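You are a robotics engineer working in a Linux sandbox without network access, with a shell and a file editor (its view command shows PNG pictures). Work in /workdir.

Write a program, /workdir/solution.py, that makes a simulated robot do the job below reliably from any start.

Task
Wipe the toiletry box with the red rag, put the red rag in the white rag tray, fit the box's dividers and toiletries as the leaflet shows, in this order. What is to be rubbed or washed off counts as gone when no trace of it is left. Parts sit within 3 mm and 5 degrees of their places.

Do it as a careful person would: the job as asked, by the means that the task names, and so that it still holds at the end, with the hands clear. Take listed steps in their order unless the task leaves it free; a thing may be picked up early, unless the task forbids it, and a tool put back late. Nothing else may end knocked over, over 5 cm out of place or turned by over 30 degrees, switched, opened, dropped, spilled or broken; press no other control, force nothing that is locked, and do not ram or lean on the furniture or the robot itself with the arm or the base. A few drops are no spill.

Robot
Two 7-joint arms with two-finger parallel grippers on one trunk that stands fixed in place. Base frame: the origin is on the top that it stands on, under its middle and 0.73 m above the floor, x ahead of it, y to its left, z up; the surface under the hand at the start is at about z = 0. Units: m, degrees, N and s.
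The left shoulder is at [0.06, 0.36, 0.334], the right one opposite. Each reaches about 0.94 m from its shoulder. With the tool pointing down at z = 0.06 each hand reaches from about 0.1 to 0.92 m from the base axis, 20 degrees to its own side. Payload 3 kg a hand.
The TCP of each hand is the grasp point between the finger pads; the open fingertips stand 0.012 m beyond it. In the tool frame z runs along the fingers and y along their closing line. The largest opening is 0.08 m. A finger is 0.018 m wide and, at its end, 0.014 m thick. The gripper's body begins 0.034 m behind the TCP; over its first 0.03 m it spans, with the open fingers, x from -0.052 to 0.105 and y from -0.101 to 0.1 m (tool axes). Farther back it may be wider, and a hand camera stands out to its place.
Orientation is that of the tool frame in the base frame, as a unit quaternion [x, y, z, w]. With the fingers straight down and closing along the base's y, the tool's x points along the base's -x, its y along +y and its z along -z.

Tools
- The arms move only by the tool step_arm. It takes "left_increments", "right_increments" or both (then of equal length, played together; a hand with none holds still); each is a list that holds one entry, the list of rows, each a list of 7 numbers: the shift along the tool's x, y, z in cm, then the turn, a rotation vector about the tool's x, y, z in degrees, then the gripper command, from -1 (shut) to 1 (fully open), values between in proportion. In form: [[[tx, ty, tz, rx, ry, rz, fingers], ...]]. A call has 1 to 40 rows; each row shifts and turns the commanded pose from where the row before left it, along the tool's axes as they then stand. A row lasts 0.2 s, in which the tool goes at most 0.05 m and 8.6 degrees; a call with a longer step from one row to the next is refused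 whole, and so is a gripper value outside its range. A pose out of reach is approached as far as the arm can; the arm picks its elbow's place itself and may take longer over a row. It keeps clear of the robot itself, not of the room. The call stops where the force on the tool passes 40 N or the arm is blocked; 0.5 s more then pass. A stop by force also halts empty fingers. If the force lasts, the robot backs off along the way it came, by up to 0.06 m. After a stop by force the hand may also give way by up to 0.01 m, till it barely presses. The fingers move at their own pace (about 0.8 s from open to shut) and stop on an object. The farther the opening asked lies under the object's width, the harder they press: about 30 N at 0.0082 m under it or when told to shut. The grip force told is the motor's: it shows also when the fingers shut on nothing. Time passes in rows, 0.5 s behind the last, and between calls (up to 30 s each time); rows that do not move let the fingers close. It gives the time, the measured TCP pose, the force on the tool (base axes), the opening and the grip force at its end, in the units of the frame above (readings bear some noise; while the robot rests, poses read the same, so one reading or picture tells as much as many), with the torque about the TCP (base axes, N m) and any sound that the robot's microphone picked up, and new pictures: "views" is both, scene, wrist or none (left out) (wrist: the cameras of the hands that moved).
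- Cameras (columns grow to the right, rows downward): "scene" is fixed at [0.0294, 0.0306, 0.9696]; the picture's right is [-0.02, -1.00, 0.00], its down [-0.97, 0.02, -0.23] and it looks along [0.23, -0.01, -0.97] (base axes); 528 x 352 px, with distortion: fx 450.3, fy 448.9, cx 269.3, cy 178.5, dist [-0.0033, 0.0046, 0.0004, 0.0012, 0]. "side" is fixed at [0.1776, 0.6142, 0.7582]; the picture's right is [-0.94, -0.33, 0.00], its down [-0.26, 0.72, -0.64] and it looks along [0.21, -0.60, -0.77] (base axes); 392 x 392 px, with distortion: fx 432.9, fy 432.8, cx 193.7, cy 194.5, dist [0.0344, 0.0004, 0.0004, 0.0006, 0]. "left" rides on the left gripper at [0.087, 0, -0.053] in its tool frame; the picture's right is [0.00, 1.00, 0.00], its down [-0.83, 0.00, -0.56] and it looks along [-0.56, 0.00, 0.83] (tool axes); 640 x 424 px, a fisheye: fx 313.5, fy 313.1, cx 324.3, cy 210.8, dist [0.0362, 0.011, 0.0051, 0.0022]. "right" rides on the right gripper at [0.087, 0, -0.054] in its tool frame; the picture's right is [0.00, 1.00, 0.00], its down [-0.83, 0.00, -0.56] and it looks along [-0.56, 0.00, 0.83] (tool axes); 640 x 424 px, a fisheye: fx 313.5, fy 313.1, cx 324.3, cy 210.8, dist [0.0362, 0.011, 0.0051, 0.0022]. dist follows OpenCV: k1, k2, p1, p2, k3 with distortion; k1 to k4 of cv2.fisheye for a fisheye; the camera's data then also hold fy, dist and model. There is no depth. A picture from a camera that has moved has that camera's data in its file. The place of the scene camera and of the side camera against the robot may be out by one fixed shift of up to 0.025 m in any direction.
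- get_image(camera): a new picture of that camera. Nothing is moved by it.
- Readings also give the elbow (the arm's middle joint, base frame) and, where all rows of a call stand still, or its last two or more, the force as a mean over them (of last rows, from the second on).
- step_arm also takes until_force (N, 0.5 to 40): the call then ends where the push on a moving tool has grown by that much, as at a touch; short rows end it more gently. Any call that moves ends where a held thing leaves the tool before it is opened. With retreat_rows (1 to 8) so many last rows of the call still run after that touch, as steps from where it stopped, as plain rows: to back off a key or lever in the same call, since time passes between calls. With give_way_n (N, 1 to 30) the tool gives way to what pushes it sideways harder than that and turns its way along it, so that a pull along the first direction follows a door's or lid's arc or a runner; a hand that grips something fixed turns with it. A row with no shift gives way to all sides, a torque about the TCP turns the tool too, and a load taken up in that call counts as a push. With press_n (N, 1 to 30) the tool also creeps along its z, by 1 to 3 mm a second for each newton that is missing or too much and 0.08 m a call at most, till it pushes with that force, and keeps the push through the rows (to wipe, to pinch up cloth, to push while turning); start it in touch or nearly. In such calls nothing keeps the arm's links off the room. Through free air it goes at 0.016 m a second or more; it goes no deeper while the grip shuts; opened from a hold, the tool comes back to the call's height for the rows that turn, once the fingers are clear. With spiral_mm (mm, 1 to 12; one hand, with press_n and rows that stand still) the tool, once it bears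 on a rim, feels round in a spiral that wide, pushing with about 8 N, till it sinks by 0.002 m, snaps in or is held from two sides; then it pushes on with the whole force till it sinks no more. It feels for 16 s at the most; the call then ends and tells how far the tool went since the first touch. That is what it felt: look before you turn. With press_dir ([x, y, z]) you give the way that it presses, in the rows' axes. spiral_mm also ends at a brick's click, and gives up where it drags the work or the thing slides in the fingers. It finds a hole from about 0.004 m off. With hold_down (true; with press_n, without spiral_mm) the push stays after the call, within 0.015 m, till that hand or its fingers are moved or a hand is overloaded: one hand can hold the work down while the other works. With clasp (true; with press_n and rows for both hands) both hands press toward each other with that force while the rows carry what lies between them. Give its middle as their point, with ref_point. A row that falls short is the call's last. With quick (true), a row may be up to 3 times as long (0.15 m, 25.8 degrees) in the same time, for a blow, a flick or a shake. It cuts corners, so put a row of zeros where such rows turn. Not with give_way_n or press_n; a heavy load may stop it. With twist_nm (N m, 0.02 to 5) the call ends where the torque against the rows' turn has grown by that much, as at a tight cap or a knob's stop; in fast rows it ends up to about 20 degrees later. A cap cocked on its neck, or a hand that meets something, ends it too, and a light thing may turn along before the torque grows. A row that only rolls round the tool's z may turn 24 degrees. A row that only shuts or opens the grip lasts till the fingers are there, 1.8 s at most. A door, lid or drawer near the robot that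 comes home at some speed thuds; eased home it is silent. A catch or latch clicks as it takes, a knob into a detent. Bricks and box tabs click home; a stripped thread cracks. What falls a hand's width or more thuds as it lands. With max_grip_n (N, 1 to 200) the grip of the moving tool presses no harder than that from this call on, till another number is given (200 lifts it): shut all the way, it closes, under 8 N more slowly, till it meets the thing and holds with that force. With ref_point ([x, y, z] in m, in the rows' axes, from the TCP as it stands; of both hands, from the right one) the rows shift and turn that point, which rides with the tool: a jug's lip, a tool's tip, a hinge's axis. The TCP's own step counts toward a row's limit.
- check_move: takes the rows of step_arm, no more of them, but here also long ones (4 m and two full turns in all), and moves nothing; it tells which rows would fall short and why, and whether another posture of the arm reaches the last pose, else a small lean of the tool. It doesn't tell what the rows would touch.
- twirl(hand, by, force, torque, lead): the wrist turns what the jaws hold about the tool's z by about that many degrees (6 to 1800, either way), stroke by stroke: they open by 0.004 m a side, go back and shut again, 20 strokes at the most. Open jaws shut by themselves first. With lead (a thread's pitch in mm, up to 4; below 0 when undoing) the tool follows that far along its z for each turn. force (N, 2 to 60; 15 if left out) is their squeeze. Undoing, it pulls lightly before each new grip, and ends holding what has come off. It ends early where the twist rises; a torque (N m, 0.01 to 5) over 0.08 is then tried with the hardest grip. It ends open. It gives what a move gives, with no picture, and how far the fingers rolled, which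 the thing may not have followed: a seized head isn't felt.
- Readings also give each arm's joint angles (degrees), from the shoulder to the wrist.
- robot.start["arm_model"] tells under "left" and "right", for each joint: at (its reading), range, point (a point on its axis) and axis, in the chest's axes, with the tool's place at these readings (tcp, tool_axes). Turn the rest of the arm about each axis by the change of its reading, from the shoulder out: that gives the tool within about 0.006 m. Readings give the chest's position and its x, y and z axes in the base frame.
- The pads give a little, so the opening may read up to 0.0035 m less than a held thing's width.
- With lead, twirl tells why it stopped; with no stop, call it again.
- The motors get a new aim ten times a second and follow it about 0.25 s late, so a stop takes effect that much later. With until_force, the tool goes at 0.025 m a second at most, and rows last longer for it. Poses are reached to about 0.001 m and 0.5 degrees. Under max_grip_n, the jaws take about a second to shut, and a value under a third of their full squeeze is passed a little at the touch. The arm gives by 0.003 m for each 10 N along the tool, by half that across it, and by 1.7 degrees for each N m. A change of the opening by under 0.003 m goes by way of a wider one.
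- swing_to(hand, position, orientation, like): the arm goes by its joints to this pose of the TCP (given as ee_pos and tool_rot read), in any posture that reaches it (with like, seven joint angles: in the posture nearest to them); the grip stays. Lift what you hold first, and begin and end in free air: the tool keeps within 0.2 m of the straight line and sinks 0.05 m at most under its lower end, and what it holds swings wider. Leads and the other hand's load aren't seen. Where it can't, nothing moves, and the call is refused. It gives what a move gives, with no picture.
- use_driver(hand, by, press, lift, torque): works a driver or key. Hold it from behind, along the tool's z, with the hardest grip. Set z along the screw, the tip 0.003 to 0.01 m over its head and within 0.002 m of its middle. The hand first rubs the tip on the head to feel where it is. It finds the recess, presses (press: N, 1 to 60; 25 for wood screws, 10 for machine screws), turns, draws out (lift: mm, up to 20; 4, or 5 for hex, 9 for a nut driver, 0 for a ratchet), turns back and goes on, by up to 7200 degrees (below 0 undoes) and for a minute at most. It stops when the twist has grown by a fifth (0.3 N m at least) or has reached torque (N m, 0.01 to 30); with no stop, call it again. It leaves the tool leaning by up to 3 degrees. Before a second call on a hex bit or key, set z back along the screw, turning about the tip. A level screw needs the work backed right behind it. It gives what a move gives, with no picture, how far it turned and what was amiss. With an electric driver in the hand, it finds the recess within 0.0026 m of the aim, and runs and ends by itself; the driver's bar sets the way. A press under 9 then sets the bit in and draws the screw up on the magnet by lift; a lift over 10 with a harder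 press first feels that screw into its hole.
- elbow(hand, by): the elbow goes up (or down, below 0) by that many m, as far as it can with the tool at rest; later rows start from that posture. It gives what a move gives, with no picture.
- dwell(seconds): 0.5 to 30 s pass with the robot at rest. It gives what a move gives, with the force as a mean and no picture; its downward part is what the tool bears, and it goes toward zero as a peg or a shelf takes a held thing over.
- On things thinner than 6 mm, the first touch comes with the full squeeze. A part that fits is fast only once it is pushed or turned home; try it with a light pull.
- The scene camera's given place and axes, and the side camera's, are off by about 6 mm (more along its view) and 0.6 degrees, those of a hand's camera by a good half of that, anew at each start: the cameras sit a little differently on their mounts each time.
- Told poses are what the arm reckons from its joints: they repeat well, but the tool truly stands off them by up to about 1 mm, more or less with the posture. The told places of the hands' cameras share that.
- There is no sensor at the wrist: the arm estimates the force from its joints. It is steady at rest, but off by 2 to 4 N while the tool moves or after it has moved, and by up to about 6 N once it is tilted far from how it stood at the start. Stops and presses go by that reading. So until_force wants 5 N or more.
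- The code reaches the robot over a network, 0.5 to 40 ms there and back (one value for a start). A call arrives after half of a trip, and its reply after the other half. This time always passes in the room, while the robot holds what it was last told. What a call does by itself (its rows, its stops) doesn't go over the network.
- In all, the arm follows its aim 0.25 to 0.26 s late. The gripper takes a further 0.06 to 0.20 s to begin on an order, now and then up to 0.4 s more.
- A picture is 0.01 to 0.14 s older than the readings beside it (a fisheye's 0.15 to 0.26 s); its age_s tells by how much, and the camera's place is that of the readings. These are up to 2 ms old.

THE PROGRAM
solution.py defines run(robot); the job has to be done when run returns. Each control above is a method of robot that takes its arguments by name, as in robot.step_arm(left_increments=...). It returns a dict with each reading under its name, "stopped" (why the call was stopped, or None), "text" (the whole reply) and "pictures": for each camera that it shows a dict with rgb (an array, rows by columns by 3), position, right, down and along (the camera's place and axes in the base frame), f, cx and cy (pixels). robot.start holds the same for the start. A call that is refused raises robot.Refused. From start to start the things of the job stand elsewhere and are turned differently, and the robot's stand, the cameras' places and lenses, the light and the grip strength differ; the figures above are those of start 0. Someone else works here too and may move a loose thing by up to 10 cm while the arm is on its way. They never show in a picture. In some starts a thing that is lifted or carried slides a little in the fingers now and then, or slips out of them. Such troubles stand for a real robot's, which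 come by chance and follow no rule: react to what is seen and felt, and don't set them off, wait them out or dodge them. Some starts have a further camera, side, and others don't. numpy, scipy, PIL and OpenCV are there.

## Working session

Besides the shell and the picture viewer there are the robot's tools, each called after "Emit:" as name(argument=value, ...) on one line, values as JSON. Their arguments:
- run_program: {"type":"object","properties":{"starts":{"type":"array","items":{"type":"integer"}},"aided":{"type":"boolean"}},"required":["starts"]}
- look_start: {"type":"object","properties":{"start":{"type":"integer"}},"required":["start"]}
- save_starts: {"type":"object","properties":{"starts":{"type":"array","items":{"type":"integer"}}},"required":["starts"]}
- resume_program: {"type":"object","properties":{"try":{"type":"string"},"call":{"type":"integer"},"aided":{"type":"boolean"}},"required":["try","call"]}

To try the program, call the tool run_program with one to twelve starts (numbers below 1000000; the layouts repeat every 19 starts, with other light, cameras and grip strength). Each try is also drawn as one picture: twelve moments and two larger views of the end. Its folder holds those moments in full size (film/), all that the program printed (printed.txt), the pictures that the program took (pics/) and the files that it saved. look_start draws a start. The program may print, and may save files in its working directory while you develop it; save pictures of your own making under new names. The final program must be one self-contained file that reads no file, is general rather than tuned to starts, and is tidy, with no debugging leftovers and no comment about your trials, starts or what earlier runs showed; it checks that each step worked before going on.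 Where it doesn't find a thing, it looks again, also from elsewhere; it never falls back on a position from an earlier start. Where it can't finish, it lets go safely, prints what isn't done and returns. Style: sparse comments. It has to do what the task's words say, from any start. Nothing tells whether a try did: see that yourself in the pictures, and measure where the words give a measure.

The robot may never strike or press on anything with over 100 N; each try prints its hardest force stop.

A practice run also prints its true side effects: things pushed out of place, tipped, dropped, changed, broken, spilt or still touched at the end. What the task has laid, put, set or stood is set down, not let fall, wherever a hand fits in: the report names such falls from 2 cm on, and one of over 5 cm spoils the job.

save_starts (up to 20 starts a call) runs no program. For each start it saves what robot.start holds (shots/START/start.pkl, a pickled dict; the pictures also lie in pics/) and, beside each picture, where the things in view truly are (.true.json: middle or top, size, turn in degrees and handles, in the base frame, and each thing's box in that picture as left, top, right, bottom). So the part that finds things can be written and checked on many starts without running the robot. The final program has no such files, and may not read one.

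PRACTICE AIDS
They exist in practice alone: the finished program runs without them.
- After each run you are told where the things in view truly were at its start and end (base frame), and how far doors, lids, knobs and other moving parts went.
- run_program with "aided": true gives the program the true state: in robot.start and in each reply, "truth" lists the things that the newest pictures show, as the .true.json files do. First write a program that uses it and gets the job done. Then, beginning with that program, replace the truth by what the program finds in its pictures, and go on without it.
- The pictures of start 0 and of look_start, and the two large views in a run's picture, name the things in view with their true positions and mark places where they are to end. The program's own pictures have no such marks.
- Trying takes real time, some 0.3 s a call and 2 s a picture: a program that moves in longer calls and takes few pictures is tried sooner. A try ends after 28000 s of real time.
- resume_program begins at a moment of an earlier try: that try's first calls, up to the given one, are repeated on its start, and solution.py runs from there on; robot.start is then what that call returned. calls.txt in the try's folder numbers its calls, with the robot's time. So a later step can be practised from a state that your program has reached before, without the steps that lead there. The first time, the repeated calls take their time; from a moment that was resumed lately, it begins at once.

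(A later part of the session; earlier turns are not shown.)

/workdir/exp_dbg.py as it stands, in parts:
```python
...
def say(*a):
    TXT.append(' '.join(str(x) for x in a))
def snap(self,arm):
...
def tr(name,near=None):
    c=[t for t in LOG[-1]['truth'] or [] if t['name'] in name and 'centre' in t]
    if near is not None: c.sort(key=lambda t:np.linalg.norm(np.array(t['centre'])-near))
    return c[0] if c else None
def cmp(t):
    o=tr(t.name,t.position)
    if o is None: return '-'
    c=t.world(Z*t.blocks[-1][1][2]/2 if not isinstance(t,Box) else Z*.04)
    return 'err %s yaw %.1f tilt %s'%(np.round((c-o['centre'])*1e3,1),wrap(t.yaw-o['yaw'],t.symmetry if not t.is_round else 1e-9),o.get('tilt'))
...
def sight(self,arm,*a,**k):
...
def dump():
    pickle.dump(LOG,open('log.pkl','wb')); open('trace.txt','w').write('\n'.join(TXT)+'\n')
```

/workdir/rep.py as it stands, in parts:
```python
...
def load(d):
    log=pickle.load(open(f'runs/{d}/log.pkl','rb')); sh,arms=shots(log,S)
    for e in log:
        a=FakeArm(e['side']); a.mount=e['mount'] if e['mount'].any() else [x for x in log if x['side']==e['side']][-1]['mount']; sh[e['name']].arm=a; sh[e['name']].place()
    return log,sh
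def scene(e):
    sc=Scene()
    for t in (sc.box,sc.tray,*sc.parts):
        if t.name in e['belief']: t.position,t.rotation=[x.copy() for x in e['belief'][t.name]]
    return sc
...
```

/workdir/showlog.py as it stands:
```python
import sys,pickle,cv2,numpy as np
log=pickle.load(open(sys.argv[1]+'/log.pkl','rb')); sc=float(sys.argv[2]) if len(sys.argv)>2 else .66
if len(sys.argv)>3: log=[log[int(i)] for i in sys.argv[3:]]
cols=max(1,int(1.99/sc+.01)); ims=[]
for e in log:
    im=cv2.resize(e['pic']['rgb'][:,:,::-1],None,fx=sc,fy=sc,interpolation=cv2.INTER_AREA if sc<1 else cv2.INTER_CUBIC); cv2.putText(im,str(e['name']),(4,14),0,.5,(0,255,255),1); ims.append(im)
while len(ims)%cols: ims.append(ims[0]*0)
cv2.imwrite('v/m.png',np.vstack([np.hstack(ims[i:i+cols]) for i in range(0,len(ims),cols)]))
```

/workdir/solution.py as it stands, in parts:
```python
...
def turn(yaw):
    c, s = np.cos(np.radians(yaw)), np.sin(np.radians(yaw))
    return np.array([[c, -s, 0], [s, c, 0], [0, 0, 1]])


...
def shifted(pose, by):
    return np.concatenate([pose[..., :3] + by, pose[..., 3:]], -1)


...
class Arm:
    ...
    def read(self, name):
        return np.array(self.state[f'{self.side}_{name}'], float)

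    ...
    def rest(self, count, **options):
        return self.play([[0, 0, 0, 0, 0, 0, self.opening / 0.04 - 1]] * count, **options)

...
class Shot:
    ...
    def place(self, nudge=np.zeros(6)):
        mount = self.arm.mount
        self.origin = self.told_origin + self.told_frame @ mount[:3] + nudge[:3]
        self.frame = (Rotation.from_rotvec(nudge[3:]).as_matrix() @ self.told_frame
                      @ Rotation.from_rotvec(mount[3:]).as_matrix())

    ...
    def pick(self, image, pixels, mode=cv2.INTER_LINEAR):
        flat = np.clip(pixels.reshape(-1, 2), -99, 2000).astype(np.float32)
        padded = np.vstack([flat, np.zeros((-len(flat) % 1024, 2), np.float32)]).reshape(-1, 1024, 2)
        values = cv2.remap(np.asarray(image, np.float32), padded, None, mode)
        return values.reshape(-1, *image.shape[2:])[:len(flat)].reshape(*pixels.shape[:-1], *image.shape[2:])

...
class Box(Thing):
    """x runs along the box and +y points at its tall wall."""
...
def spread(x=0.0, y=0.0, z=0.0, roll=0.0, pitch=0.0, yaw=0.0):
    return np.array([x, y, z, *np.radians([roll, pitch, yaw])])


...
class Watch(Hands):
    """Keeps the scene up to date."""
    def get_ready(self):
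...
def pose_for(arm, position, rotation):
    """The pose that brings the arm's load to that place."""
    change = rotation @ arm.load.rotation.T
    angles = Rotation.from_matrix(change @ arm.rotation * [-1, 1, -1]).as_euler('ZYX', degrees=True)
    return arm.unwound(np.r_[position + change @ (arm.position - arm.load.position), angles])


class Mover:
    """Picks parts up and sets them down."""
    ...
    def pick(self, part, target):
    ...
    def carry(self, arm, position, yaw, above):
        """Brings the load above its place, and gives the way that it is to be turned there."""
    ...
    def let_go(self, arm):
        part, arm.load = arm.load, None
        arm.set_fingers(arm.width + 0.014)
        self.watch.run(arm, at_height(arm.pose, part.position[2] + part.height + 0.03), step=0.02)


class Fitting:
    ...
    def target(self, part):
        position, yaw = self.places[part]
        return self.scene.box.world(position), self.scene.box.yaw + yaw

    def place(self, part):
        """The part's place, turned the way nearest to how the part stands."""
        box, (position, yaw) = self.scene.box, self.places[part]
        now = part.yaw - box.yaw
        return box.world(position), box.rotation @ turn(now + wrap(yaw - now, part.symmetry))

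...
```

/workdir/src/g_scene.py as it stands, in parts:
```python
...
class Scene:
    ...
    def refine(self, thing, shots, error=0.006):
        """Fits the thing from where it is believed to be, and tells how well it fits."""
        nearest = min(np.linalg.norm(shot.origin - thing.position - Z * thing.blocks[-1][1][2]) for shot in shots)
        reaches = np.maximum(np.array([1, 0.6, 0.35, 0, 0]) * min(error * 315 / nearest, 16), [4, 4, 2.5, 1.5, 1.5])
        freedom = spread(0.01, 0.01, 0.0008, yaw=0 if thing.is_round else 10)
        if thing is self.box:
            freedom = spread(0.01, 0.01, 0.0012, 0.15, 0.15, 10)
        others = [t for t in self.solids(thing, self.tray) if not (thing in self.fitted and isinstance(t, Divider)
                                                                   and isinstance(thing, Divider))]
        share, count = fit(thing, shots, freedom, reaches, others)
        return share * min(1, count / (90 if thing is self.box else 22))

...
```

```bash
cd /workdir && ls runs | tail -8 && grep -n "=====\|TRIAL\|truth tilt" runs/015_start9/trace.txt | cut -c1-170 | tail -32; tail -30 runs/015_start9/trace.txt | cut -c1-200 | head -5; python3 - <<'E'
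import pickle
log=pickle.load(open('/workdir/runs/015_start9/log.pkl','rb'))
for t in log[-1]['truth']: print({k:v for k,v in t.items() if k!='box'})
E
```

```text
012_start1
013_start0
013_start12
013_start5
013_start7
014_start5
015_start5
015_start9
56:TRIAL wiggle (0, -1.5, 0.8, 0) start [ 0.1 -1.1 46.5] end [ 0.3 -1.6 19.5] dt 6.9 F [ 1.8 -1.6  0.6] | 
60:   truth tilt 0 err [-0.3  0.7  0.3] yaw 0.2 tilt 0
62:TRIAL spiral (-1, 1.5, -0.8, 2) start [ 0.8  0.7 48.3] end [0.3 1.1 0.5] dt 7.2 F [ 1.  -0.3  1.8] | 
66:   truth tilt 2 err [ 0.3  0.7 -0.2] yaw -0.1 tilt 2
68:TRIAL wiggle (-1, 1.5, -0.8, 2) start [ 1.5  1.8 48.5] end [0.7 1.1 8.7] dt 6.9 F [2.  0.1 0.2] | 
72:   truth tilt 2 err [ 0.7  0.  -0.1] yaw -0.3 tilt 2
74:TRIAL wiggle (0, 0, 0, 0) start [-0.2  0.3 45.9] end [-0.8 -0.1  6.7] dt 6.9 F [ 0.1 -3.2  1.7] | 
78:===== second short divider
90:TRIAL wiggle (0, 0, 0, 0) start [ 0.2  0.5 46. ] end [-0.5 -0.5 -0.7] dt 6.9 F [ 1.6 -3.3  4.5] | 
94:===== long divider
106:TRIAL plain (0, 0, 0, 0) start [ 0.4 -0.1 46. ] end [ 1.1  0.2 41.8] dt 2.6 F [-1.2  0.4  4.4] | 
110:   truth tilt 1 err [0.3 4.2 0.2] yaw -0.1 tilt 1
112:TRIAL spiral (0, 0, 0, 0) start [ 0.2  0.9 45.6] end [ 2.2 -0.5 28.4] dt 4.4 F [ 0.9  1.1 -0.1] | 
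116:   truth tilt 4 err [ 0.9  5.  -0.4] yaw -0.1 tilt 4
118:TRIAL wiggle (0, 0, 0, 0) start [ 0.2  0.7 46.2] end [ 0.1 -0.2 28.8] dt 7.0 F [-0.1  2.9  7.7] | 
122:   truth tilt 8 err [ 0.2  6.7 -0.3] yaw -0.1 tilt 8
124:TRIAL spiral (-1.5, 1.5, 0, 0) start [-1.1  1.9 48.6] end [ 4.   0.7 28.5] dt 5.9 F [1.3 0.6 3.4] | 
128:   truth tilt 5 err [ 0.3  4.8 -0.3] yaw -0.1 tilt 5
130:TRIAL wiggle (-1.5, 1.5, 0, 0) start [-1.6  1.8 47.7] end [-1.8  1.  28.9] dt 6.9 F [0.5 0.  1.2] | 
134:   truth tilt 1 err [ 0.8  3.4 -0.7] yaw -0.5 tilt 1
136:TRIAL spiral (0, -1.5, 0.8, 0) start [ 0.5 -2.  46.6] end [ 0.6 -1.7 35.5] dt 3.4 F [0.2 1.4 1.9] | 
140:   truth tilt 3 err [ 0.5  3.6 -0.1] yaw 0.4 tilt 3
142:TRIAL wiggle (0, -1.5, 0.8, 0) start [ 0.3 -1.2 46.2] end [-0.2 -1.1 28.7] dt 7.0 F [0.8 0.3 5.2] | 
146:   truth tilt 8 err [0.9 1.3 0.2] yaw 0.3 tilt 8
148:TRIAL spiral (-1, 1.5, -0.8, 2) start [-0.1  2.2 51. ] end [-1.9  1.9 44.3] dt 7.7 F [-1.   0.8  1.2] | 
152:   truth tilt 3 err [ 0.2  4.4 -1.6] yaw 0.4 tilt 3
154:TRIAL wiggle (-1, 1.5, -0.8, 2) start [-0.8  1.2 49.8] end [-1.2  1.8 29.7] dt 7.0 F [ 1.9 -0.6  3.8] | 
158:   truth tilt 7 err [ 0.4  2.5 -1.1] yaw 0.1 tilt 7
160:TRIAL wiggle (0, 0, 0, 0) start [ 0.5 -0.1 45.7] end [ 0.3 -0.  27.1] dt 7.0 F [ 1.9 -0.5  5.9] | 
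164:===== balm pot
175:===== lotion bottle
186:===== toner bottle
t366 snap 45 pick<fit left [375.8 -96.9  63.8] [45. 20.  0.] w44.6
t372 snap 46 sight<sight left [253.9 125.2 159.5] [-16.6  20.1  -0.4] w44.6
     box moved [ 1.3 -0.2 -1.2] [-0.09 -0.07  0.02] err [ 1.1 -0.3 -0.5] yaw -0.5 tilt 0
     part moved [0. 0. 0.] [0. 0. 0.] err [ 0.8 -0.2 -0.3] yaw 0.0 tilt 0 | off place [-0.7  1.4 90.3] [-0.09 -0.13 -0.06]
t376   play left 1 {'until_force': 6} [253.2 123.9  69.4] F [0.7 0.  2.4] w44.6 stopped in row 1 (left hand): the force on the tool changed by as much as was asked; the commanded pose now li []
{'name': 'red rag', 'centre': [0.305, 0.362, 0.017], 'corners': [[0.24, 0.418, 0.001], [0.251, 0.341, 0.003], [0.364, 0.278, 0.001], [0.361, 0.433, 0.023]], 'top_z': 0.033, 'own_corners': [[0.24, 0.418, 0.001], [0.245, 0.37, 0.001], [0.364, 0.278, 0.001], [0.358, 0.434, 0.016]], 'lies_open': 0.43}
{'name': 'toiletry box', 'centre': [0.284, 0.123, 0.04], 'size': [0.23, 0.15, 0.08], 'yaw': -91.0, 'tilt': 0, 'foot_top_z': [0.0, 0.08]}
{'name': 'white rag tray', 'top': [0.435, 0.365, 0.004], 'size': [0.168, 0.128], 'yaw': -90.0}
{'name': 'short divider', 'centre': [0.284, 0.088, 0.028], 'size': [0.131, 0.006, 0.044], 'yaw': -1.0, 'tilt': 0, 'foot_top_z': [0.006, 0.05]}
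{'name': 'short divider', 'centre': [0.286, 0.157, 0.028], 'size': [0.131, 0.006, 0.044], 'yaw': -2.0, 'tilt': 0, 'foot_top_z': [0.006, 0.05]}
{'name': 'long divider', 'centre': [0.285, 0.123, 0.056], 'size': [0.211, 0.006, 0.044], 'yaw': 88.0, 'tilt': 9, 'foot_top_z': [0.018, 0.094]}
{'name': 'toner bottle', 'centre': [0.319, 0.193, 0.075], 'size': [0.035, 0.035, 0.138], 'yaw': 89.0, 'tilt': 0, 'foot_top_z': [0.006, 0.144]}
{'name': 'lotion bottle', 'centre': [0.319, 0.051, 0.061], 'size': [0.038, 0.038, 0.11], 'yaw': 97.0, 'tilt': 0, 'foot_top_z': [0.006, 0.116]}
{'name': 'balm pot', 'centre': [0.251, 0.124, 0.04], 'size': [0.046, 0.046, 0.068], 'yaw': -107.0, 'tilt': 0, 'foot_top_z': [0.006, 0.074]}
{'name': 'divider holder', 'centre': [0.208, -0.088, 0.01], 'size': [0.1, 0.124, 0.02], 'yaw': -27.0, 'tilt': 0, 'foot_top_z': [0.0, 0.02]}
{'name': 'white rag tray', 'centre': [0.435, 0.365, 0.013], 'size': [0.18, 0.14, 0.025], 'yaw': -90.0, 'tilt': 0, 'foot_top_z': [0.0, 0.025]}
{'name': 'toiletry leaflet', 'centre': [0.624, 0.123, 0.133], 'size': [0.42, 0.193, 0.265], 'yaw': -88.0, 'tilt': 0, 'foot_top_z': [0.0, 0.265]}
{'name': 'address label', 'centre': [0.28, 0.8, 0.075], 'size': [0.076, 0.114, 0.0], 'yaw': -90.0, 'tilt': 0, 'foot_top_z': [0.075, 0.076]}
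{'name': 'tall side', 'centre': [0.29, -0.28, 0.081], 'size': [0.105, 0.009, 0.145], 'yaw': 0.0, 'tilt': 0, 'foot_top_z': [0.008, 0.153]}
{'name': 'label feeder', 'centre': [0.306, 0.8, 0.038], 'size': [0.12, 0.118, 0.075], 'yaw': -90.0, 'tilt': 0, 'foot_top_z': [0.0, 0.075]}
```

```bash
cd /workdir && python3 - <<'E'
import re
p='src/g_scene.py'; s=open(p).read()
s=s.replace("""            freedom = spread(0.01, 0.01, 0.0012, 0.15, 0.15, 10)
""","""            freedom = spread(0.01, 0.01, 0.0012, 0.15, 0.15, 10)
        elif isinstance(thing, Divider) and nearest < 0.14:
            freedom[0] = 0
""")
open(p,'w').write(s)
E
cat > exp_b.py <<'E'
def feel_in(self, arm, sweep=0.0025):
    watch, part, box = self.watch, arm.load, self.scene.box
    position, rotation = self.place(part)
    second = box.rotation[:, 1] if part.is_short else arm.position - part.position
    sign = -np.sign(rotation[:, 0] @ second)
    def pose(along, first_up, second_up, first_aside=0.0, second_aside=0.0):
        slope = sign * np.array([first_aside - second_aside, second_up - first_up]) / (2 * part.reach)
        shift = [sign * along, (first_aside + second_aside) / 2, Box.RIM - Box.FLOOR + (first_up + second_up) / 2]
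        return pose_for(arm, position + rotation @ shift, rotation @ Rotation.from_euler('zy', slope).as_matrix())
    wave = sweep * np.sin(np.arange(1, 37) * np.pi / 6) * np.minimum(1, np.arange(35, -1, -1) / 8)
    def stage(name,a, b, end):
        way=[pose(*p, *(w * np.array(end))) for p, w in zip(np.linspace(a, b, 36) / 1000, wave)]
        watch.run(arm, *way,rest=2)
        rep(name,way[-1])
    def rep(name,goal):
        watch.snap(arm); o=tr(part.name,part.position); b=tr('toiletry box')
        say('   ##',name,'dev',((arm.position-goal[:3])@rotation*1e3).round(1),'F',(arm.read('force')@rotation).round(1),'M',(arm.read('moment')@rotation).round(2),'sign',sign,'true',o and (o['tilt'],o['foot_top_z']),'| belief tilt %.1f'%np.degrees(np.arcsin(part.rotation[2,0])),cmp(part),'box',cmp(box))
    watch.run(arm, pose(0.002 * part.is_short, 0.036, 0.036), step=0.01)
    watch.run(arm, pose(0.002 * part.is_short, 0.006, 0.014), step=0.01, rest=1)
    rep('above',pose(0.002 * part.is_short, 0.006, 0.014))
    push = -1 if part.is_short else 1.2
    watch.run(arm, pose(-0.0015, 0.003, 0.011), step=0.002)
    stage('first',[-1.5, 2, 10], [-1.5, -4.5, 4], [1, 0])
    if not part.is_short: stage('push',[-1.5, -4.5, 4], [push, -5.5, 3], [.7, 0])
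    stage('second',[push, -5.5, 2], [push*1.5, -7, -5], [0, 1])
    g=pose(push/1e3, -0.011, -0.011); watch.run(arm, g, step=0.002,rest=2); rep('level',g)
    for i in range(2):
        arm.rest(3); say('    rest',((arm.position-g[:3])@rotation*1e3).round(1),arm.read('force'),arm.read('moment'))
    g=pose(push/1e3, -0.044+part.drop, -0.044+part.drop); watch.run(arm, g, until_force=12); rep('down',g)
    left=arm.position[2]-g[2]
    return left
def run(robot):
    w=Watch(robot); m=Mover(w); f=Fitting(w,m)
    try:
        w.get_ready()
        for p in w.scene.parts[:3]:
            say('=====',p.name); arm=m.pick(p,lambda:f.target(p)); m.carry(arm,*f.target(p),.085); f.sight(arm)
            w.run(arm,shifted(pose_for(arm,*f.place(p)),Z*.085-.003*w.scene.box.rotation[:,1]*p.is_short),step=.01); f.sight(arm)
            left=feel_in(f,arm); print(p.name,'left %.1f'%(left*1e3),arm.state['text'][:0])
            if left>.003: break
            m.let_go(arm); w.scene.fitted[p]=np.array(f.places[p][0]),turn(f.places[p][1]); f.sight(arm)
            say('   released',tr(p.name,p.position))
    except Exception as e:
        say(traceback.format_exc()); print(repr(e))
    dump()
E
sed -i 's/(s or ..)\[:110\]/(s or "")[:230]/' exp_dbg.py; cat src/*.py exp_dbg.py exp_b.py > solution.py && python3 -c "import solution"
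```

```text
(no output)
```

Emit:
run_program(starts=[5,9,15,1], aided=true)

```text
start 5: the program ran to its end; ended at 69 s after 44 calls; force stops 0; side effects: ca cross0 is still touched; picture: runs/016_start5/film.png
truly, at the start (base frame, m): red rag middle [0.305, 0.362, 0.017], its own corners [[0.24, 0.418, 0.001], [0.245, 0.37, 0.001], [0.364, 0.278, 0.001], [0.358, 0.434, 0.016]], 43% lying open; toiletry box middle [0.366, 0.135, 0.04], turned 21.0 degrees; white rag tray top [0.435, 0.365, 0.004], turned -90.0 degrees; short divider middle [0.358, -0.051, 0.03], turned -1.0 degrees; short divider middle [0.357, -0.091, 0.03], turned -1.0 degrees; long divider middle [0.356, -0.131, 0.03], turned -1.0 degrees; toner bottle middle [0.48, -0.026, 0.069], turned -172.0 degrees; lotion bottle middle [0.474, -0.203, 0.055], turned 100.0 degrees; balm pot middle [0.263, -0.19, 0.034], turned -92.0 degrees; toiletry leaflet middle [0.629, 0.13, 0.133], turned -90.0 degrees; white rag tray middle [0.435, 0.365, 0.013], turned -90.0 degrees; divider holder middle [0.357, -0.091, 0.01], turned -1.0 degrees; ring peg middle [0.435, -0.27, 0.028], turned -90.0 degrees; ring peg middle [0.435, -0.31, 0.028], turned -90.0 degrees; tall side middle [0.29, -0.28, 0.081], turned 0.0 degrees; ring peg middle [0.435, -0.35, 0.028], turned -90.0 degrees
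truly, at the end (base frame, m): red rag middle [0.299, 0.402, 0.016], its own corners [[0.211, 0.4, 0.001], [0.241, 0.371, 0.001], [0.386, 0.361, 0.001], [0.358, 0.489, 0.001]], 48% lying open; toiletry box middle [0.337, 0.249, 0.04], turned 27.0 degrees; white rag tray top [0.424, 0.456, 0.004], turned -100.0 degrees; short divider middle [0.405, 0.138, 0.086], turned 112.0 degrees; short divider middle [0.357, -0.091, 0.03], turned -1.0 degrees; long divider middle [0.356, -0.131, 0.03], turned -1.0 degrees; toner bottle middle [0.48, -0.026, 0.069], turned -172.0 degrees; lotion bottle middle [0.474, -0.203, 0.055], turned 100.0 degrees; balm pot middle [0.263, -0.19, 0.034], turned -92.0 degrees; toiletry leaflet middle [0.629, 0.13, 0.133], turned -90.0 degrees; divider holder middle [0.357, -0.091, 0.01], turned -1.0 degrees; white rag tray middle [0.424, 0.456, 0.013], turned -100.0 degrees; ring peg middle [0.435, -0.27, 0.028], turned -90.0 degrees; tall side middle [0.29, -0.28, 0.081], turned 0.0 degrees; label feeder middle [0.306, 0.8, 0.038], turned -90.0 degrees
Trouble('the box is not where it was')

start 9: the program ran to its end; ended at 214 s after 136 calls; force stops 0; side effects: none; picture: runs/016_start9/film.png
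truly, at the start (base frame, m): red rag middle [0.305, 0.362, 0.017], its own corners [[0.24, 0.418, 0.001], [0.245, 0.37, 0.001], [0.364, 0.278, 0.001], [0.358, 0.434, 0.016]], 43% lying open; toiletry box middle [0.28, 0.119, 0.04], turned -90.0 degrees; white rag tray top [0.435, 0.365, 0.004], turned -90.0 degrees; short divider middle [0.224, -0.056, 0.03], turned -26.0 degrees; short divider middle [0.206, -0.092, 0.03], turned -26.0 degrees; long divider middle [0.189, -0.128, 0.03], turned -26.0 degrees; toner bottle middle [0.362, -0.208, 0.069], turned 10.0 degrees; lotion bottle middle [0.524, -0.155, 0.055], turned -6.0 degrees; balm pot middle [0.373, -0.097, 0.034], turned -45.0 degrees; toiletry leaflet middle [0.624, 0.123, 0.133], turned -88.0 degrees; white rag tray middle [0.435, 0.365, 0.013], turned -90.0 degrees; ring peg middle [0.435, -0.27, 0.028], turned -90.0 degrees; ring peg middle [0.435, -0.31, 0.028], turned -90.0 degrees
truly, at the end (base frame, m): red rag middle [0.305, 0.362, 0.017], its own corners [[0.24, 0.418, 0.001], [0.245, 0.37, 0.001], [0.364, 0.278, 0.001], [0.358, 0.434, 0.016]], 43% lying open; toiletry box middle [0.283, 0.12, 0.04], turned -90.0 degrees; white rag tray top [0.435, 0.365, 0.004], turned -90.0 degrees; short divider middle [0.284, 0.085, 0.028], turned 0.0 degrees; short divider middle [0.283, 0.154, 0.028], turned 0.0 degrees; long divider middle [0.284, 0.12, 0.028], turned 90.0 degrees; toner bottle middle [0.362, -0.208, 0.069], turned 10.0 degrees; lotion bottle middle [0.524, -0.155, 0.055], turned -6.0 degrees; balm pot middle [0.373, -0.097, 0.034], turned -45.0 degrees; divider holder middle [0.209, -0.086, 0.01], turned -26.0 degrees; white rag tray middle [0.435, 0.365, 0.013], turned -90.0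 degrees; low wall middle [0.29, -0.48, 0.049], turned 0.0 degrees; toiletry leaflet middle [0.624, 0.123, 0.133], turned -88.0 degrees; low wall middle [0.29, -0.44, 0.049], turned 0.0 degrees; drawer knob middle [0.435, -0.51, 0.028], turned 90.0 degrees; drawer knob middle [0.435, -0.463, 0.028], turned 90.0 degrees
first short divider left 0.4 
second short divider left -0.1 
long divider left -0.5

start 15: the program ran to its end; ended at 220 s after 145 calls; force stops 0; side effects: none; picture: runs/016_start15/film.png
truly, at the start (base frame, m): red rag middle [0.305, 0.262, 0.016], its own corners [[0.238, 0.318, 0.001], [0.245, 0.27, 0.001], [0.367, 0.179, 0.001], [0.366, 0.333, 0.001]], 43% lying open; toiletry box middle [0.27, 0.03, 0.04], turned -92.0 degrees; white rag tray top [0.446, 0.243, 0.004], turned -91.0 degrees; short divider middle [0.278, -0.149, 0.03], turned 4.0 degrees; short divider middle [0.281, -0.189, 0.03], turned 4.0 degrees; long divider middle [0.284, -0.228, 0.03], turned 4.0 degrees; toner bottle middle [0.424, -0.172, 0.069], turned 43.0 degrees; lotion bottle middle [0.497, -0.207, 0.055], turned -178.0 degrees; balm pot middle [0.344, -0.302, 0.034], turned -126.0 degrees; toiletry leaflet middle [0.631, 0.079, 0.133], turned -90.0 degrees; ring peg middle [0.435, -0.37, 0.028], turned -90.0 degrees; ring peg middle [0.435, -0.41, 0.028], turned -90.0 degrees; white rag tray middle [0.446, 0.243, 0.013], turned -91.0 degrees; ring peg middle [0.435, -0.45, 0.028], turned -90.0 degrees; tall side middle [0.29, -0.38, 0.081], turned 0.0 degrees; divider holder middle [0.281, -0.189, 0.01], turned 4.0 degrees
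truly, at the end (base frame, m): red rag middle [0.305, 0.262, 0.016], its own corners [[0.238, 0.318, 0.001], [0.245, 0.27, 0.001], [0.367, 0.179, 0.001], [0.366, 0.333, 0.001]], 43% lying open; toiletry box middle [0.271, 0.03, 0.04], turned -92.0 degrees; white rag tray top [0.446, 0.243, 0.004], turned -91.0 degrees; short divider middle [0.272, 0.065, 0.028], turned -2.0 degrees; short divider middle [0.269, -0.004, 0.028], turned -2.0 degrees; long divider middle [0.271, 0.03, 0.028], turned -92.0 degrees; toner bottle middle [0.424, -0.172, 0.069], turned 43.0 degrees; lotion bottle middle [0.497, -0.207, 0.055], turned -178.0 degrees; balm pot middle [0.344, -0.302, 0.034], turned -126.0 degrees; divider holder middle [0.281, -0.187, 0.01], turned 4.0 degrees; white rag tray middle [0.446, 0.243, 0.013], turned -91.0 degrees; low wall middle [0.29, -0.58, 0.049], turned 0.0 degrees; low wall middle [0.29, -0.54, 0.049], turned 0.0 degrees; upper divider middle [0.29, -0.46, 0.068], turned 0.0 degrees; low wall middle [0.29, -0.5, 0.049], turned 0.0 degrees; tall side middle [0.29, -0.42, 0.081], turned 0.0 degrees
first short divider left -0.2 
second short divider left -0.2 
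long divider left -0.4

start 1: the program ran to its end; ended at 210 s after 138 calls; force stops 0; side effects: none; picture: runs/016_start1/film.png
truly, at the start (base frame, m): red rag middle [0.255, 0.312, 0.017], its own corners [[0.19, 0.368, 0.001], [0.195, 0.32, 0.001], [0.314, 0.228, 0.001], [0.308, 0.384, 0.016]], 43% lying open; toiletry box middle [0.203, 0.1, 0.04], turned 11.0 degrees; white rag tray top [0.385, 0.315, 0.004], turned -90.0 degrees; short divider middle [0.197, -0.045, 0.03], turned -9.0 degrees; short divider middle [0.191, -0.084, 0.03], turned -9.0 degrees; long divider middle [0.185, -0.124, 0.03], turned -9.0 degrees; toner bottle middle [0.357, -0.242, 0.069], turned -148.0 degrees; lotion bottle middle [0.43, -0.174, 0.055], turned -163.0 degrees; balm pot middle [0.061, -0.218, 0.034], turned 136.0 degrees; light switch rocker middle [0.685, 0.4, 0.463], turned to 7.0 degrees (shut -7.0, open 7.0); white rag tray middle [0.385, 0.315, 0.013], turned -90.0 degrees; toiletry leaflet middle [0.571, 0.152, 0.133], turned -90.0 degrees; ring peg middle [0.385, -0.32, 0.028], turned -90.0 degrees; ring peg middle [0.385, -0.36, 0.028], turned -90.0 degrees; ring peg middle [0.385, -0.4, 0.028], turned -90.0 degrees
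truly, at the end (base frame, m): red rag middle [0.255, 0.312, 0.017], its own corners [[0.19, 0.368, 0.001], [0.195, 0.32, 0.001], [0.314, 0.228, 0.001], [0.308, 0.384, 0.016]], 43% lying open; toiletry box middle [0.202, 0.1, 0.04], turned 11.0 degrees; white rag tray top [0.385, 0.315, 0.004], turned -90.0 degrees; short divider middle [0.167, 0.094, 0.028], turned 101.0 degrees; short divider middle [0.235, 0.107, 0.028], turned 101.0 degrees; long divider middle [0.201, 0.1, 0.028], turned 11.0 degrees; toner bottle middle [0.357, -0.242, 0.069], turned -148.0 degrees; lotion bottle middle [0.43, -0.174, 0.055], turned -163.0 degrees; balm pot middle [0.061, -0.218, 0.034], turned 136.0 degrees; divider holder middle [0.191, -0.083, 0.01], turned -9.0 degrees; white rag tray middle [0.385, 0.315, 0.013], turned -90.0 degrees; low wall middle [0.24, -0.53, 0.049], turned 0.0 degrees; drawer knob middle [0.385, -0.56, 0.028], turned 90.0 degrees; drawer knob middle [0.385, -0.513, 0.028], turned 90.0 degrees; low wall middle [0.24, -0.49, 0.049], turned 0.0 degrees; upper divider middle [0.24, -0.41, 0.068], turned 0.0 degrees
truly, parts that move: light switch rocker turns from -7 (shut) to 7 (open) degrees: 7 at the start, 7 to 7 on the way, 7 at the end
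first short divider left 0.9 
second short divider left 0.5 
long divider left -1.0
```

```bash
cd /workdir && tail -22 runs/016_start5/trace.txt | cut -c1-200; grep -h "##\|rest\|=====\|play" runs/016_start9/trace.txt | cut -c1-330
```

```text
t10 snap 1 survey<get_ready right [342.7  20.1 327.4] [ 0. 34.  0.] w80.0
t18 snap 2 survey<get_ready left [402.7 359.8 356.9] [ 0. 34.  0.] w80.0
t25 snap 3 look_at<calibrate left [356.9  94.3 227.3] [-101.3   34.     0. ] w80.0
t30 snap 4 look_at<calibrate left [402.7 156.5 227.7] [28.7 34.   0. ] w80.0
t40 snap 5 look_at<calibrate right [341.7 171.8 226.2] [123.4  34.    0. ] w80.0
t45 snap 6 look_at<calibrate right [408.  130.8 227.3] [-6.6 34.   0. ] w80.0
===== first short divider
t55 snap 7 look_at<find right [400.2 -52.9 207.4] [-1.5 34.   0. ] w80.0
t58 snap 8 pick<run right [345.4 -49.6  82.3] [-1.5 10.   0. ] w24.4
t61   play right 1 {'until_force': 12} [345.3 -50.3  40.1] F [1.7 0.8 1.2] w24.4  []
t62 snap 9 pick<run right [345.3 -50.4  40.1] [-1.4 10.   0. ] w5.6
t69 snap 10 sight<sight right [407.3 133.7 123.9] [111.3  10.    0. ] w5.1
Traceback (most recent call last):
  File "solution.py", line 1502, in run
    say('=====',p.name); arm=m.pick(p,lambda:f.target(p)); m.carry(arm,*f.target(p),.085); f.sight(arm)
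                                                                                           ~~~~~~~^^^^^
  File "solution.py", line 1456, in sight
    r=_sight(self,arm,*a,**k)
  File "solution.py", line 1386, in sight
    raise Trouble('the box is not where it was')
<run_path>.Trouble: the box is not where it was

===== first short divider
t61   play right 1 {'until_force': 12} [212.  -48.8  40.4] F [ 1.5 -1.3  1.9] w24.1  []
   ## above dev [ 0.1  0.3 -0.6] F [-0.2  1.7 -0. ] M [-0.21 -0.07 -0.1 ] sign 1.0 true (3, [0.055, 0.107]) | belief tilt -3.4 err [0.2 0.8 0.4] yaw -0.0 tilt 3 box err [-0.3  1.4 -0. ] yaw -0.0 tilt 0
   ## first dev [-0.4  0.3 -1.1] F [-1.4  1.5  0.5] M [-0.08 -0.13  0.08] sign 1.0 true (4, [0.044, 0.096]) | belief tilt -3.9 err [0.2 0.7 0.7] yaw -0.3 tilt 4 box err [-1.3  0.4 -0. ] yaw -0.0 tilt 0
   ## second dev [-0.5  0.2 -0.1] F [-0.2  1.6 -0.5] M [-0.13 -0.04 -0.09] sign 1.0 true (1, [0.042, 0.089]) | belief tilt -1.4 err [-0.5  1.   0.1] yaw -0.5 tilt 1 box err [-1.3  0.4 -0. ] yaw -0.0 tilt 0
   ## level dev [-0.4  0.4 -0.4] F [-1.3  2.7  0.6] M [-0.29 -0.02  0.01] sign 1.0 true (0, [0.038, 0.082]) | belief tilt 0.2 err [-0.   0.6  0.7] yaw -0.2 tilt 0 box err [-1.3  0.4 -0. ] yaw -0.0 tilt 0
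    rest [-0.4  0.4 -0.4] [ 1.4 -2.6  0.7] [ 0.28  0.02 -0.01]
    rest [-0.4  0.4 -0.4] [ 1.6 -2.7  0.7] [0.28 0.06 0.02]
t94   play right 1 {'until_force': 12} [267.2  85.4  38.4] F [ 0.3 -1.3  2.1] w5.6 stopped in row 1 (right hand): the force on the tool changed by as much as was asked; the commanded pose now lies on the row's line, as far along as the tool got []
   ## down dev [-0.5 -0.1  0.4] F [-0.3  1.3  2.1] M [-0.33 -0.1   0.  ] sign 1.0 true (0, [0.006, 0.05]) | belief tilt 0.2 err [0.1 0.  0.5] yaw -0.2 tilt 0 box err [-1.3  0.4 -0. ] yaw -0.0 tilt 0
===== second short divider
t107   play right 1 {'until_force': 12} [195.4 -82.5  40.1] F [ 0.3 -0.5  0.5] w23.6  []
   ## above dev [0.7 0.3 0.1] F [-1.9  1.9 -0.1] M [-0.22 -0.21 -0.16] sign 1.0 true (4, [0.056, 0.109]) | belief tilt -3.7 err [ 0.2 -0.2 -0. ] yaw 0.5 tilt 4 box err [ 0.3  1.5 -0. ] yaw 0.0 tilt 0
   ## first dev [ 0.6 -0.4 -0.7] F [-1.7  2.2  0.2] M [-0.19 -0.13  0.07] sign 1.0 true (4, [0.045, 0.098]) | belief tilt -4.0 err [-0.2  0.  -0. ] yaw -0.6 tilt 4 box err [-0.7  0.5 -0. ] yaw 0.0 tilt 0
   ## second dev [-1.5  0.3  0.2] F [-0.2  0.8 -0.6] M [-0.04 -0.09 -0.07] sign 1.0 true (1, [0.043, 0.089]) | belief tilt -0.7 err [-0.2 -0.3  0. ] yaw 0.5 tilt 1 box err [-2.7  0.5 -0. ] yaw 0.0 tilt 0
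   ## level dev [0.  0.1 0. ] F [-2.2  0.8  1.1] M [-0.17 -0.07 -0.07] sign 1.0 true (0, [0.039, 0.084]) | belief tilt -0.3 err [ 0.3 -0.2  0. ] yaw 0.0 tilt 0 box err [-1.7  0.5 -0. ] yaw 0.0 tilt 0
    rest [ 0.   0.1 -0.1] [ 1.9 -0.9  1. ] [ 0.21  0.06 -0.05]
    rest [ 0.   0.2 -0.1] [ 1.8 -1.   0.5] [ 0.17  0.06 -0.05]
t141   play right 1 {'until_force': 12} [268.8 155.4  37.8] F [ 1.5 -2.7  3. ] w5.6  []
   ## down dev [-0.8 -0.  -0.1] F [-1.5  2.7  3. ] M [-0.29 -0.2   0.02] sign 1.0 true (0, [0.006, 0.05]) | belief tilt -0.1 err [ 0.  -0.1 -0.1] yaw 0.0 tilt 0 box err [-1.7  0.5 -0. ] yaw 0.0 tilt 0
===== long divider
t169   play left 1 {'until_force': 12} [ 193.8 -123.1   45.6] F [ 0.5 -0.3  1.3] w24.3  []
   ## above dev [ 0.1 -0.7  0.2] F [-0.5  0.3  0. ] M [ 0.14 -0.34 -0.07] sign 1.0 true (2, [0.056, 0.107]) | belief tilt -1.9 err [-0.3  1.5 -0.9] yaw 0.3 tilt 2 box err [ 0.6  1.4 -1.1] yaw 0.3 tilt 0
   ## first dev [-0.7 -0.4 -0.9] F [-0.9  1.2 -0. ] M [-0.04 -0.18  0.02] sign 1.0 true (2, [0.045, 0.096]) | belief tilt -2.1 err [ 0.1  1.7 -0.3] yaw -0.7 tilt 2 box err [ 0.6  1.4 -1.1] yaw -0.7 tilt 0
   ## push dev [0.8 0.3 0.3] F [-3.2  0.4  0.6] M [-0.   -0.07 -0.18] sign 1.0 true (2, [0.044, 0.097]) | belief tilt -2.5 err [-0.2  1.6 -1.1] yaw 0.3 tilt 2 box err [ 0.6  2.4 -1.1] yaw -0.7 tilt 0
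   ## second dev [ 0.8 -0.1  1.6] F [0.5 2.7 0.2] M [ 0.16 -0.01 -0.04] sign 1.0 true (0, [0.044, 0.09]) | belief tilt -0.4 err [ 0.4  1.7 -0.5] yaw 0.4 tilt 0 box err [-0.4  3.4 -1.1] yaw 0.3 tilt 0
   ## level dev [-0.2 -0.  -0.9] F [ 0.7 -0.   1. ] M [-0.08 -0.1   0.01] sign 1.0 true (0, [0.038, 0.082]) | belief tilt -0.0 err [ 0.5  1.5 -1. ] yaw 0.4 tilt 0 box err [ 0.6  2.4 -1.1] yaw 0.3 tilt 0
    rest [-0.2 -0.  -0.9] [-0.1 -0.4  0.8] [-0.09  0.06  0.01]
    rest [-0.2 -0.  -0.9] [-0.1 -0.3  0.4] [-0.08  0.04 -0.04]
t212   play left 1 {'until_force': 12} [284.  121.9  47.2] F [-0.5  0.7  1.5] w5.6  []
   ## down dev [-0.2  0.2 -0.5] F [-0.7 -0.5  1.5] M [-0.1  -0.2   0.02] sign 1.0 true (1, [0.009, 0.055]) | belief tilt 0.4 err [-0.2  1.4 -0.6] yaw 0.3 tilt 1 box err [ 0.6  2.4 -1.1] yaw 0.3 tilt 0
```

View /workdir/runs/016_start5/film.png

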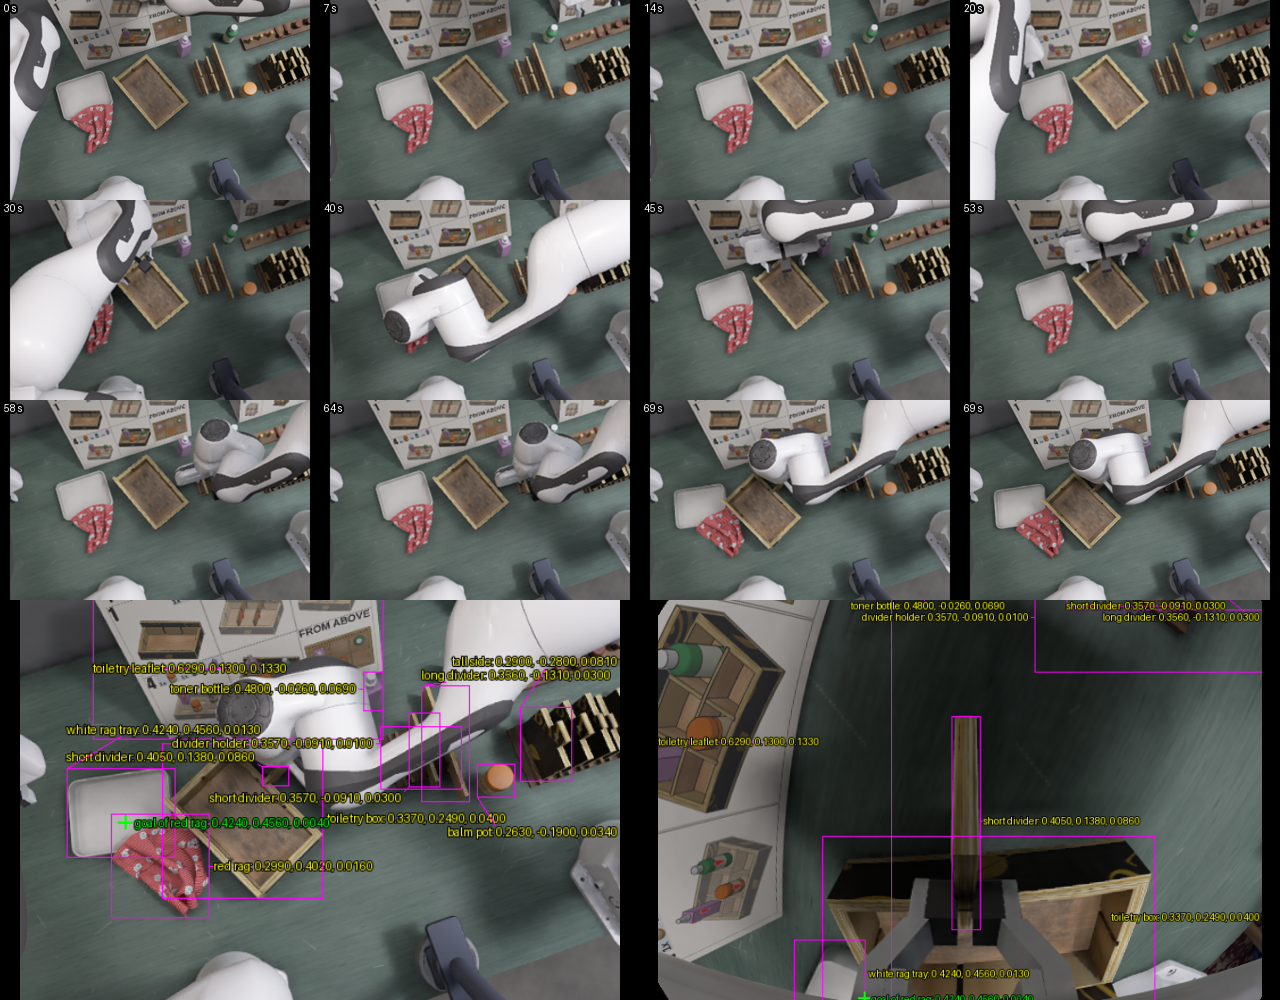

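```bash
cd /workdir && python3 - <<'E'
import pickle,numpy as np
log=pickle.load(open('/workdir/runs/016_start5/log.pkl','rb'))
for e in log[-3:]:
    print(e['name'],e['pose'].round(3),e['width'])
    for t in e['truth']:
        if 'short' in t['name'] or 'holder' in t['name']: print('  ',{k:v for k,v in t.items() if k!='box'})
E
tail -12 runs/016_start5/calls.txt | cut -c1-400; ls runs/016_start5/film; python3 showlog.py runs/016_start5 0.99 9 10
```

```text
8 [ 0.345 -0.05   0.082 -1.46  10.     0.   ] 0.0244
   {'name': 'short divider', 'centre': [0.358, -0.051, 0.03], 'size': [0.131, 0.006, 0.044], 'yaw': -1.0, 'tilt': 0, 'foot_top_z': [0.008, 0.052]}
   {'name': 'short divider', 'centre': [0.357, -0.091, 0.03], 'size': [0.131, 0.006, 0.044], 'yaw': -1.0, 'tilt': 0, 'foot_top_z': [0.008, 0.052]}
   {'name': 'divider holder', 'centre': [0.357, -0.091, 0.01], 'size': [0.1, 0.124, 0.02], 'yaw': -1.0, 'tilt': 0, 'foot_top_z': [0.0, 0.02]}
9 [ 0.345 -0.05   0.04  -1.37  10.     0.   ] 0.0056
   {'name': 'short divider', 'centre': [0.358, -0.05, 0.03], 'size': [0.131, 0.006, 0.044], 'yaw': -1.0, 'tilt': 0, 'foot_top_z': [0.008, 0.052]}
   {'name': 'short divider', 'centre': [0.357, -0.091, 0.03], 'size': [0.131, 0.006, 0.044], 'yaw': -1.0, 'tilt': 0, 'foot_top_z': [0.008, 0.052]}
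   {'name': 'divider holder', 'centre': [0.357, -0.091, 0.01], 'size': [0.1, 0.124, 0.02], 'yaw': -1.0, 'tilt': 0, 'foot_top_z': [0.0, 0.02]}
10 [4.07000e-01 1.34000e-01 1.24000e-01 1.11286e+02 9.98400e+00 1.50000e-02] 0.0051
   {'name': 'short divider', 'centre': [0.405, 0.138, 0.086], 'size': [0.131, 0.006, 0.044], 'yaw': 112.0, 'tilt': 34, 'foot_top_z': [0.031, 0.14]}
   {'name': 'short divider', 'centre': [0.357, -0.091, 0.03], 'size': [0.131, 0.006, 0.044], 'yaw': -1.0, 'tilt': 0, 'foot_top_z': [0.008, 0.052]}
   {'name': 'divider holder', 'centre': [0.357, -0.091, 0.01], 'size': [0.1, 0.124, 0.02], 'yaw': -1.0, 'tilt': 0, 'foot_top_z': [0.0, 0.02]}
33 55.0 s get_image
34 55.8 s check_move
35 58.4 s step_arm
36 58.4 s get_image
37 59.1 s step_arm
38 60.9 s step_arm
39 62.2 s step_arm
40 62.2 s get_image
41 63.5 s step_arm
42 63.7 s check_move
43 68.8 s step_arm
44 68.8 s get_image
00_0s.png
01_7s.png
02_14s.png
03_20s.png
04_30s.png
05_40s.png
06_45s.png
07_53s.png
08_58s.png
09_64s.png
10_69s.png
11_69s.png
```

View /workdir/v/m.png

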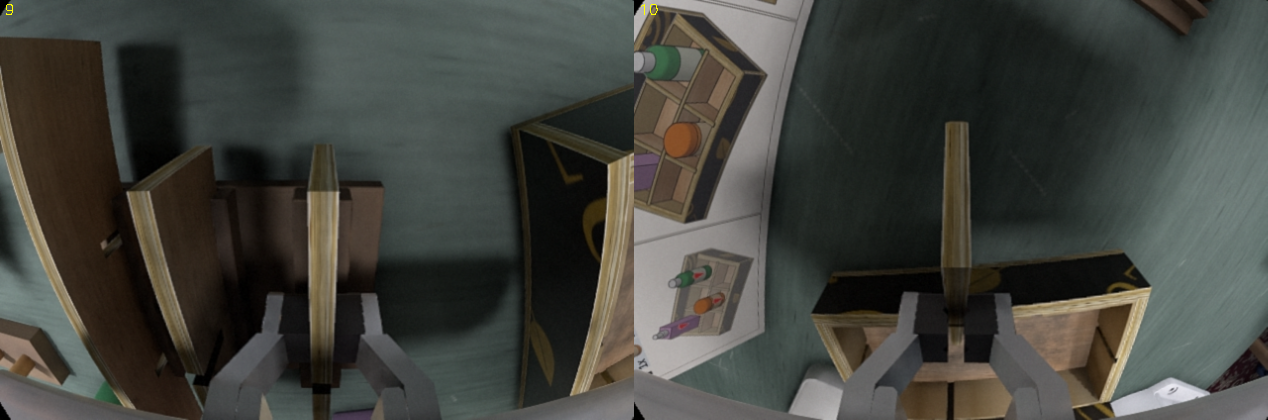

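```bash
cd /workdir && for r in 014_start5 015_start5; do echo $r; grep -n "=====\|pick<\|sight<\|part moved" runs/$r/trace.txt | cut -c1-150 | head -12; done; cat runs/016_start5/printed.txt | head; ls runs/016_start5; python3 - <<'E'
import cv2,numpy as np
ims=[cv2.imread(f'/workdir/runs/016_start5/film/{n}.png') for n in ('08_58s','09_64s','10_69s')]
print(ims[0].shape)
cv2.imwrite('/workdir/v/m.png',np.hstack([cv2.resize(i[:260,150:450],None,fx=1.4,fy=1.4) for i in ims]))
E
```

```text
014_start5
8:===== first short divider
10:t59 snap 8 pick<fit right [344.3 -90.2  81.7] [-1.2 10.   0. ] w24.4
11:t74 snap 9 pick<fit left [ 238.9 -127.3   81.8] [-181.6   10.     0. ] w23.7
12:t82 snap 10 pick<fit left [343.3 -91.2  82.7] [-1.4 10.   0. ] w23.7
14:t90 snap 11 pick<fit left [341.8 -91.6  46.1] [-1.7 10.   0. ] w5.6
15:t95 snap 12 sight<sight left [393.7 159.9 128.8] [-68.6   9.9  -0.4] w5.6
17:     part moved [-0.   0.2 -0. ] [-0.    0.    0.03] err [-0.5  0.2 -0.5] yaw 0.2 tilt 0 | off place [-1.2 -0.9 85.9] [ 0.09  0.03 -0.19]
18:t97 snap 13 sight<sight left [393.9 159.1  99.6] [-68.7  10.   -0.4] w5.6
20:     part moved [-0.1  1.4 -0.1] [-0.02  0.01  0.16] err [-2.5 -0.2 -0.8] yaw -0.1 tilt 0 | off place [-2.   1.1 55.6] [ 0.06 -0.    0.47]
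21:t98 snap 14 sight<sight left [394.4 161.1  90.8] [-68.8  10.   -0.3] w5.6
23:     part moved [-1.5 -0.1  0.2] [ 0.   -0.04 -0.08] err [-1.4 -1.6 -0.5] yaw 0.4 tilt 0 | off place [-1.2 -0.9 46.5] [ 0.13 -0.05 -0.01]
25:t100 snap 15 sight<sight left [393.2 161.2  85.4] [-68.7   9.9  -0.3] w5.6
015_start5
8:===== first short divider
10:t56 snap 8 pick<run right [344.6 -49.9  81.7] [-1.2 10.   0. ] w24.4
12:t62 snap 9 pick<run right [345.5 -50.9  39.6] [-1.3 10.   0. ] w5.6
13:t68 snap 10 sight<sight right [406.1 135.  122.5] [111.4  10.    0. ] w5.6
15:     part moved [0. 0. 0.] [0. 0. 0.] err [-1.  -0.3 -0.6] yaw -0.1 tilt 0 | off place [ 1.  -2.5 84.8] [ 0.16 -0.03 -0.44]
16:t70 snap 11 sight<sight right [405.  130.2  99.8] [111.3  10.   -0.1] w5.6
18:     part moved [0. 0. 0.] [0. 0. 0.] err [-1.1 -0.2 -1.4] yaw 0.3 tilt 0 | off place [-3.   0.  62.5] [-0.18  0.36  0.02]
21:t76 snap 12 sight<sight right [404.7 133.1  96.7] [111.3   9.7  -0.2] w5.6
23:     part moved [0. 0. 0.] [0. 0. 0.] err [-1.5  0.8 -0.3] yaw 0.4 tilt 3 | off place [ 0.2 -0.9 59.7] [-0.11 -0.3   0.09]
27:t83 snap 13 sight<sight right [403.9 134.2  99. ] [111.  10.  -0.] w5.6
29:     part moved [0. 0. 0.] [0. 0. 0.] err [-1.2  1.9 -0.1] yaw 0.0 tilt 9 | off place [ 1.3 -0.6 61.5] [ 0.14 -0.03 -0.29]
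33:t94 snap 14 sight<sight right [404.3 132.4  97.7] [111.5   9.6  -0.3] w5.6
Trouble('the box is not where it was')
calls.txt
film
film.png
log.pkl
pics
printed.txt
solution.py
trace.txt
(400, 640, 3)
```

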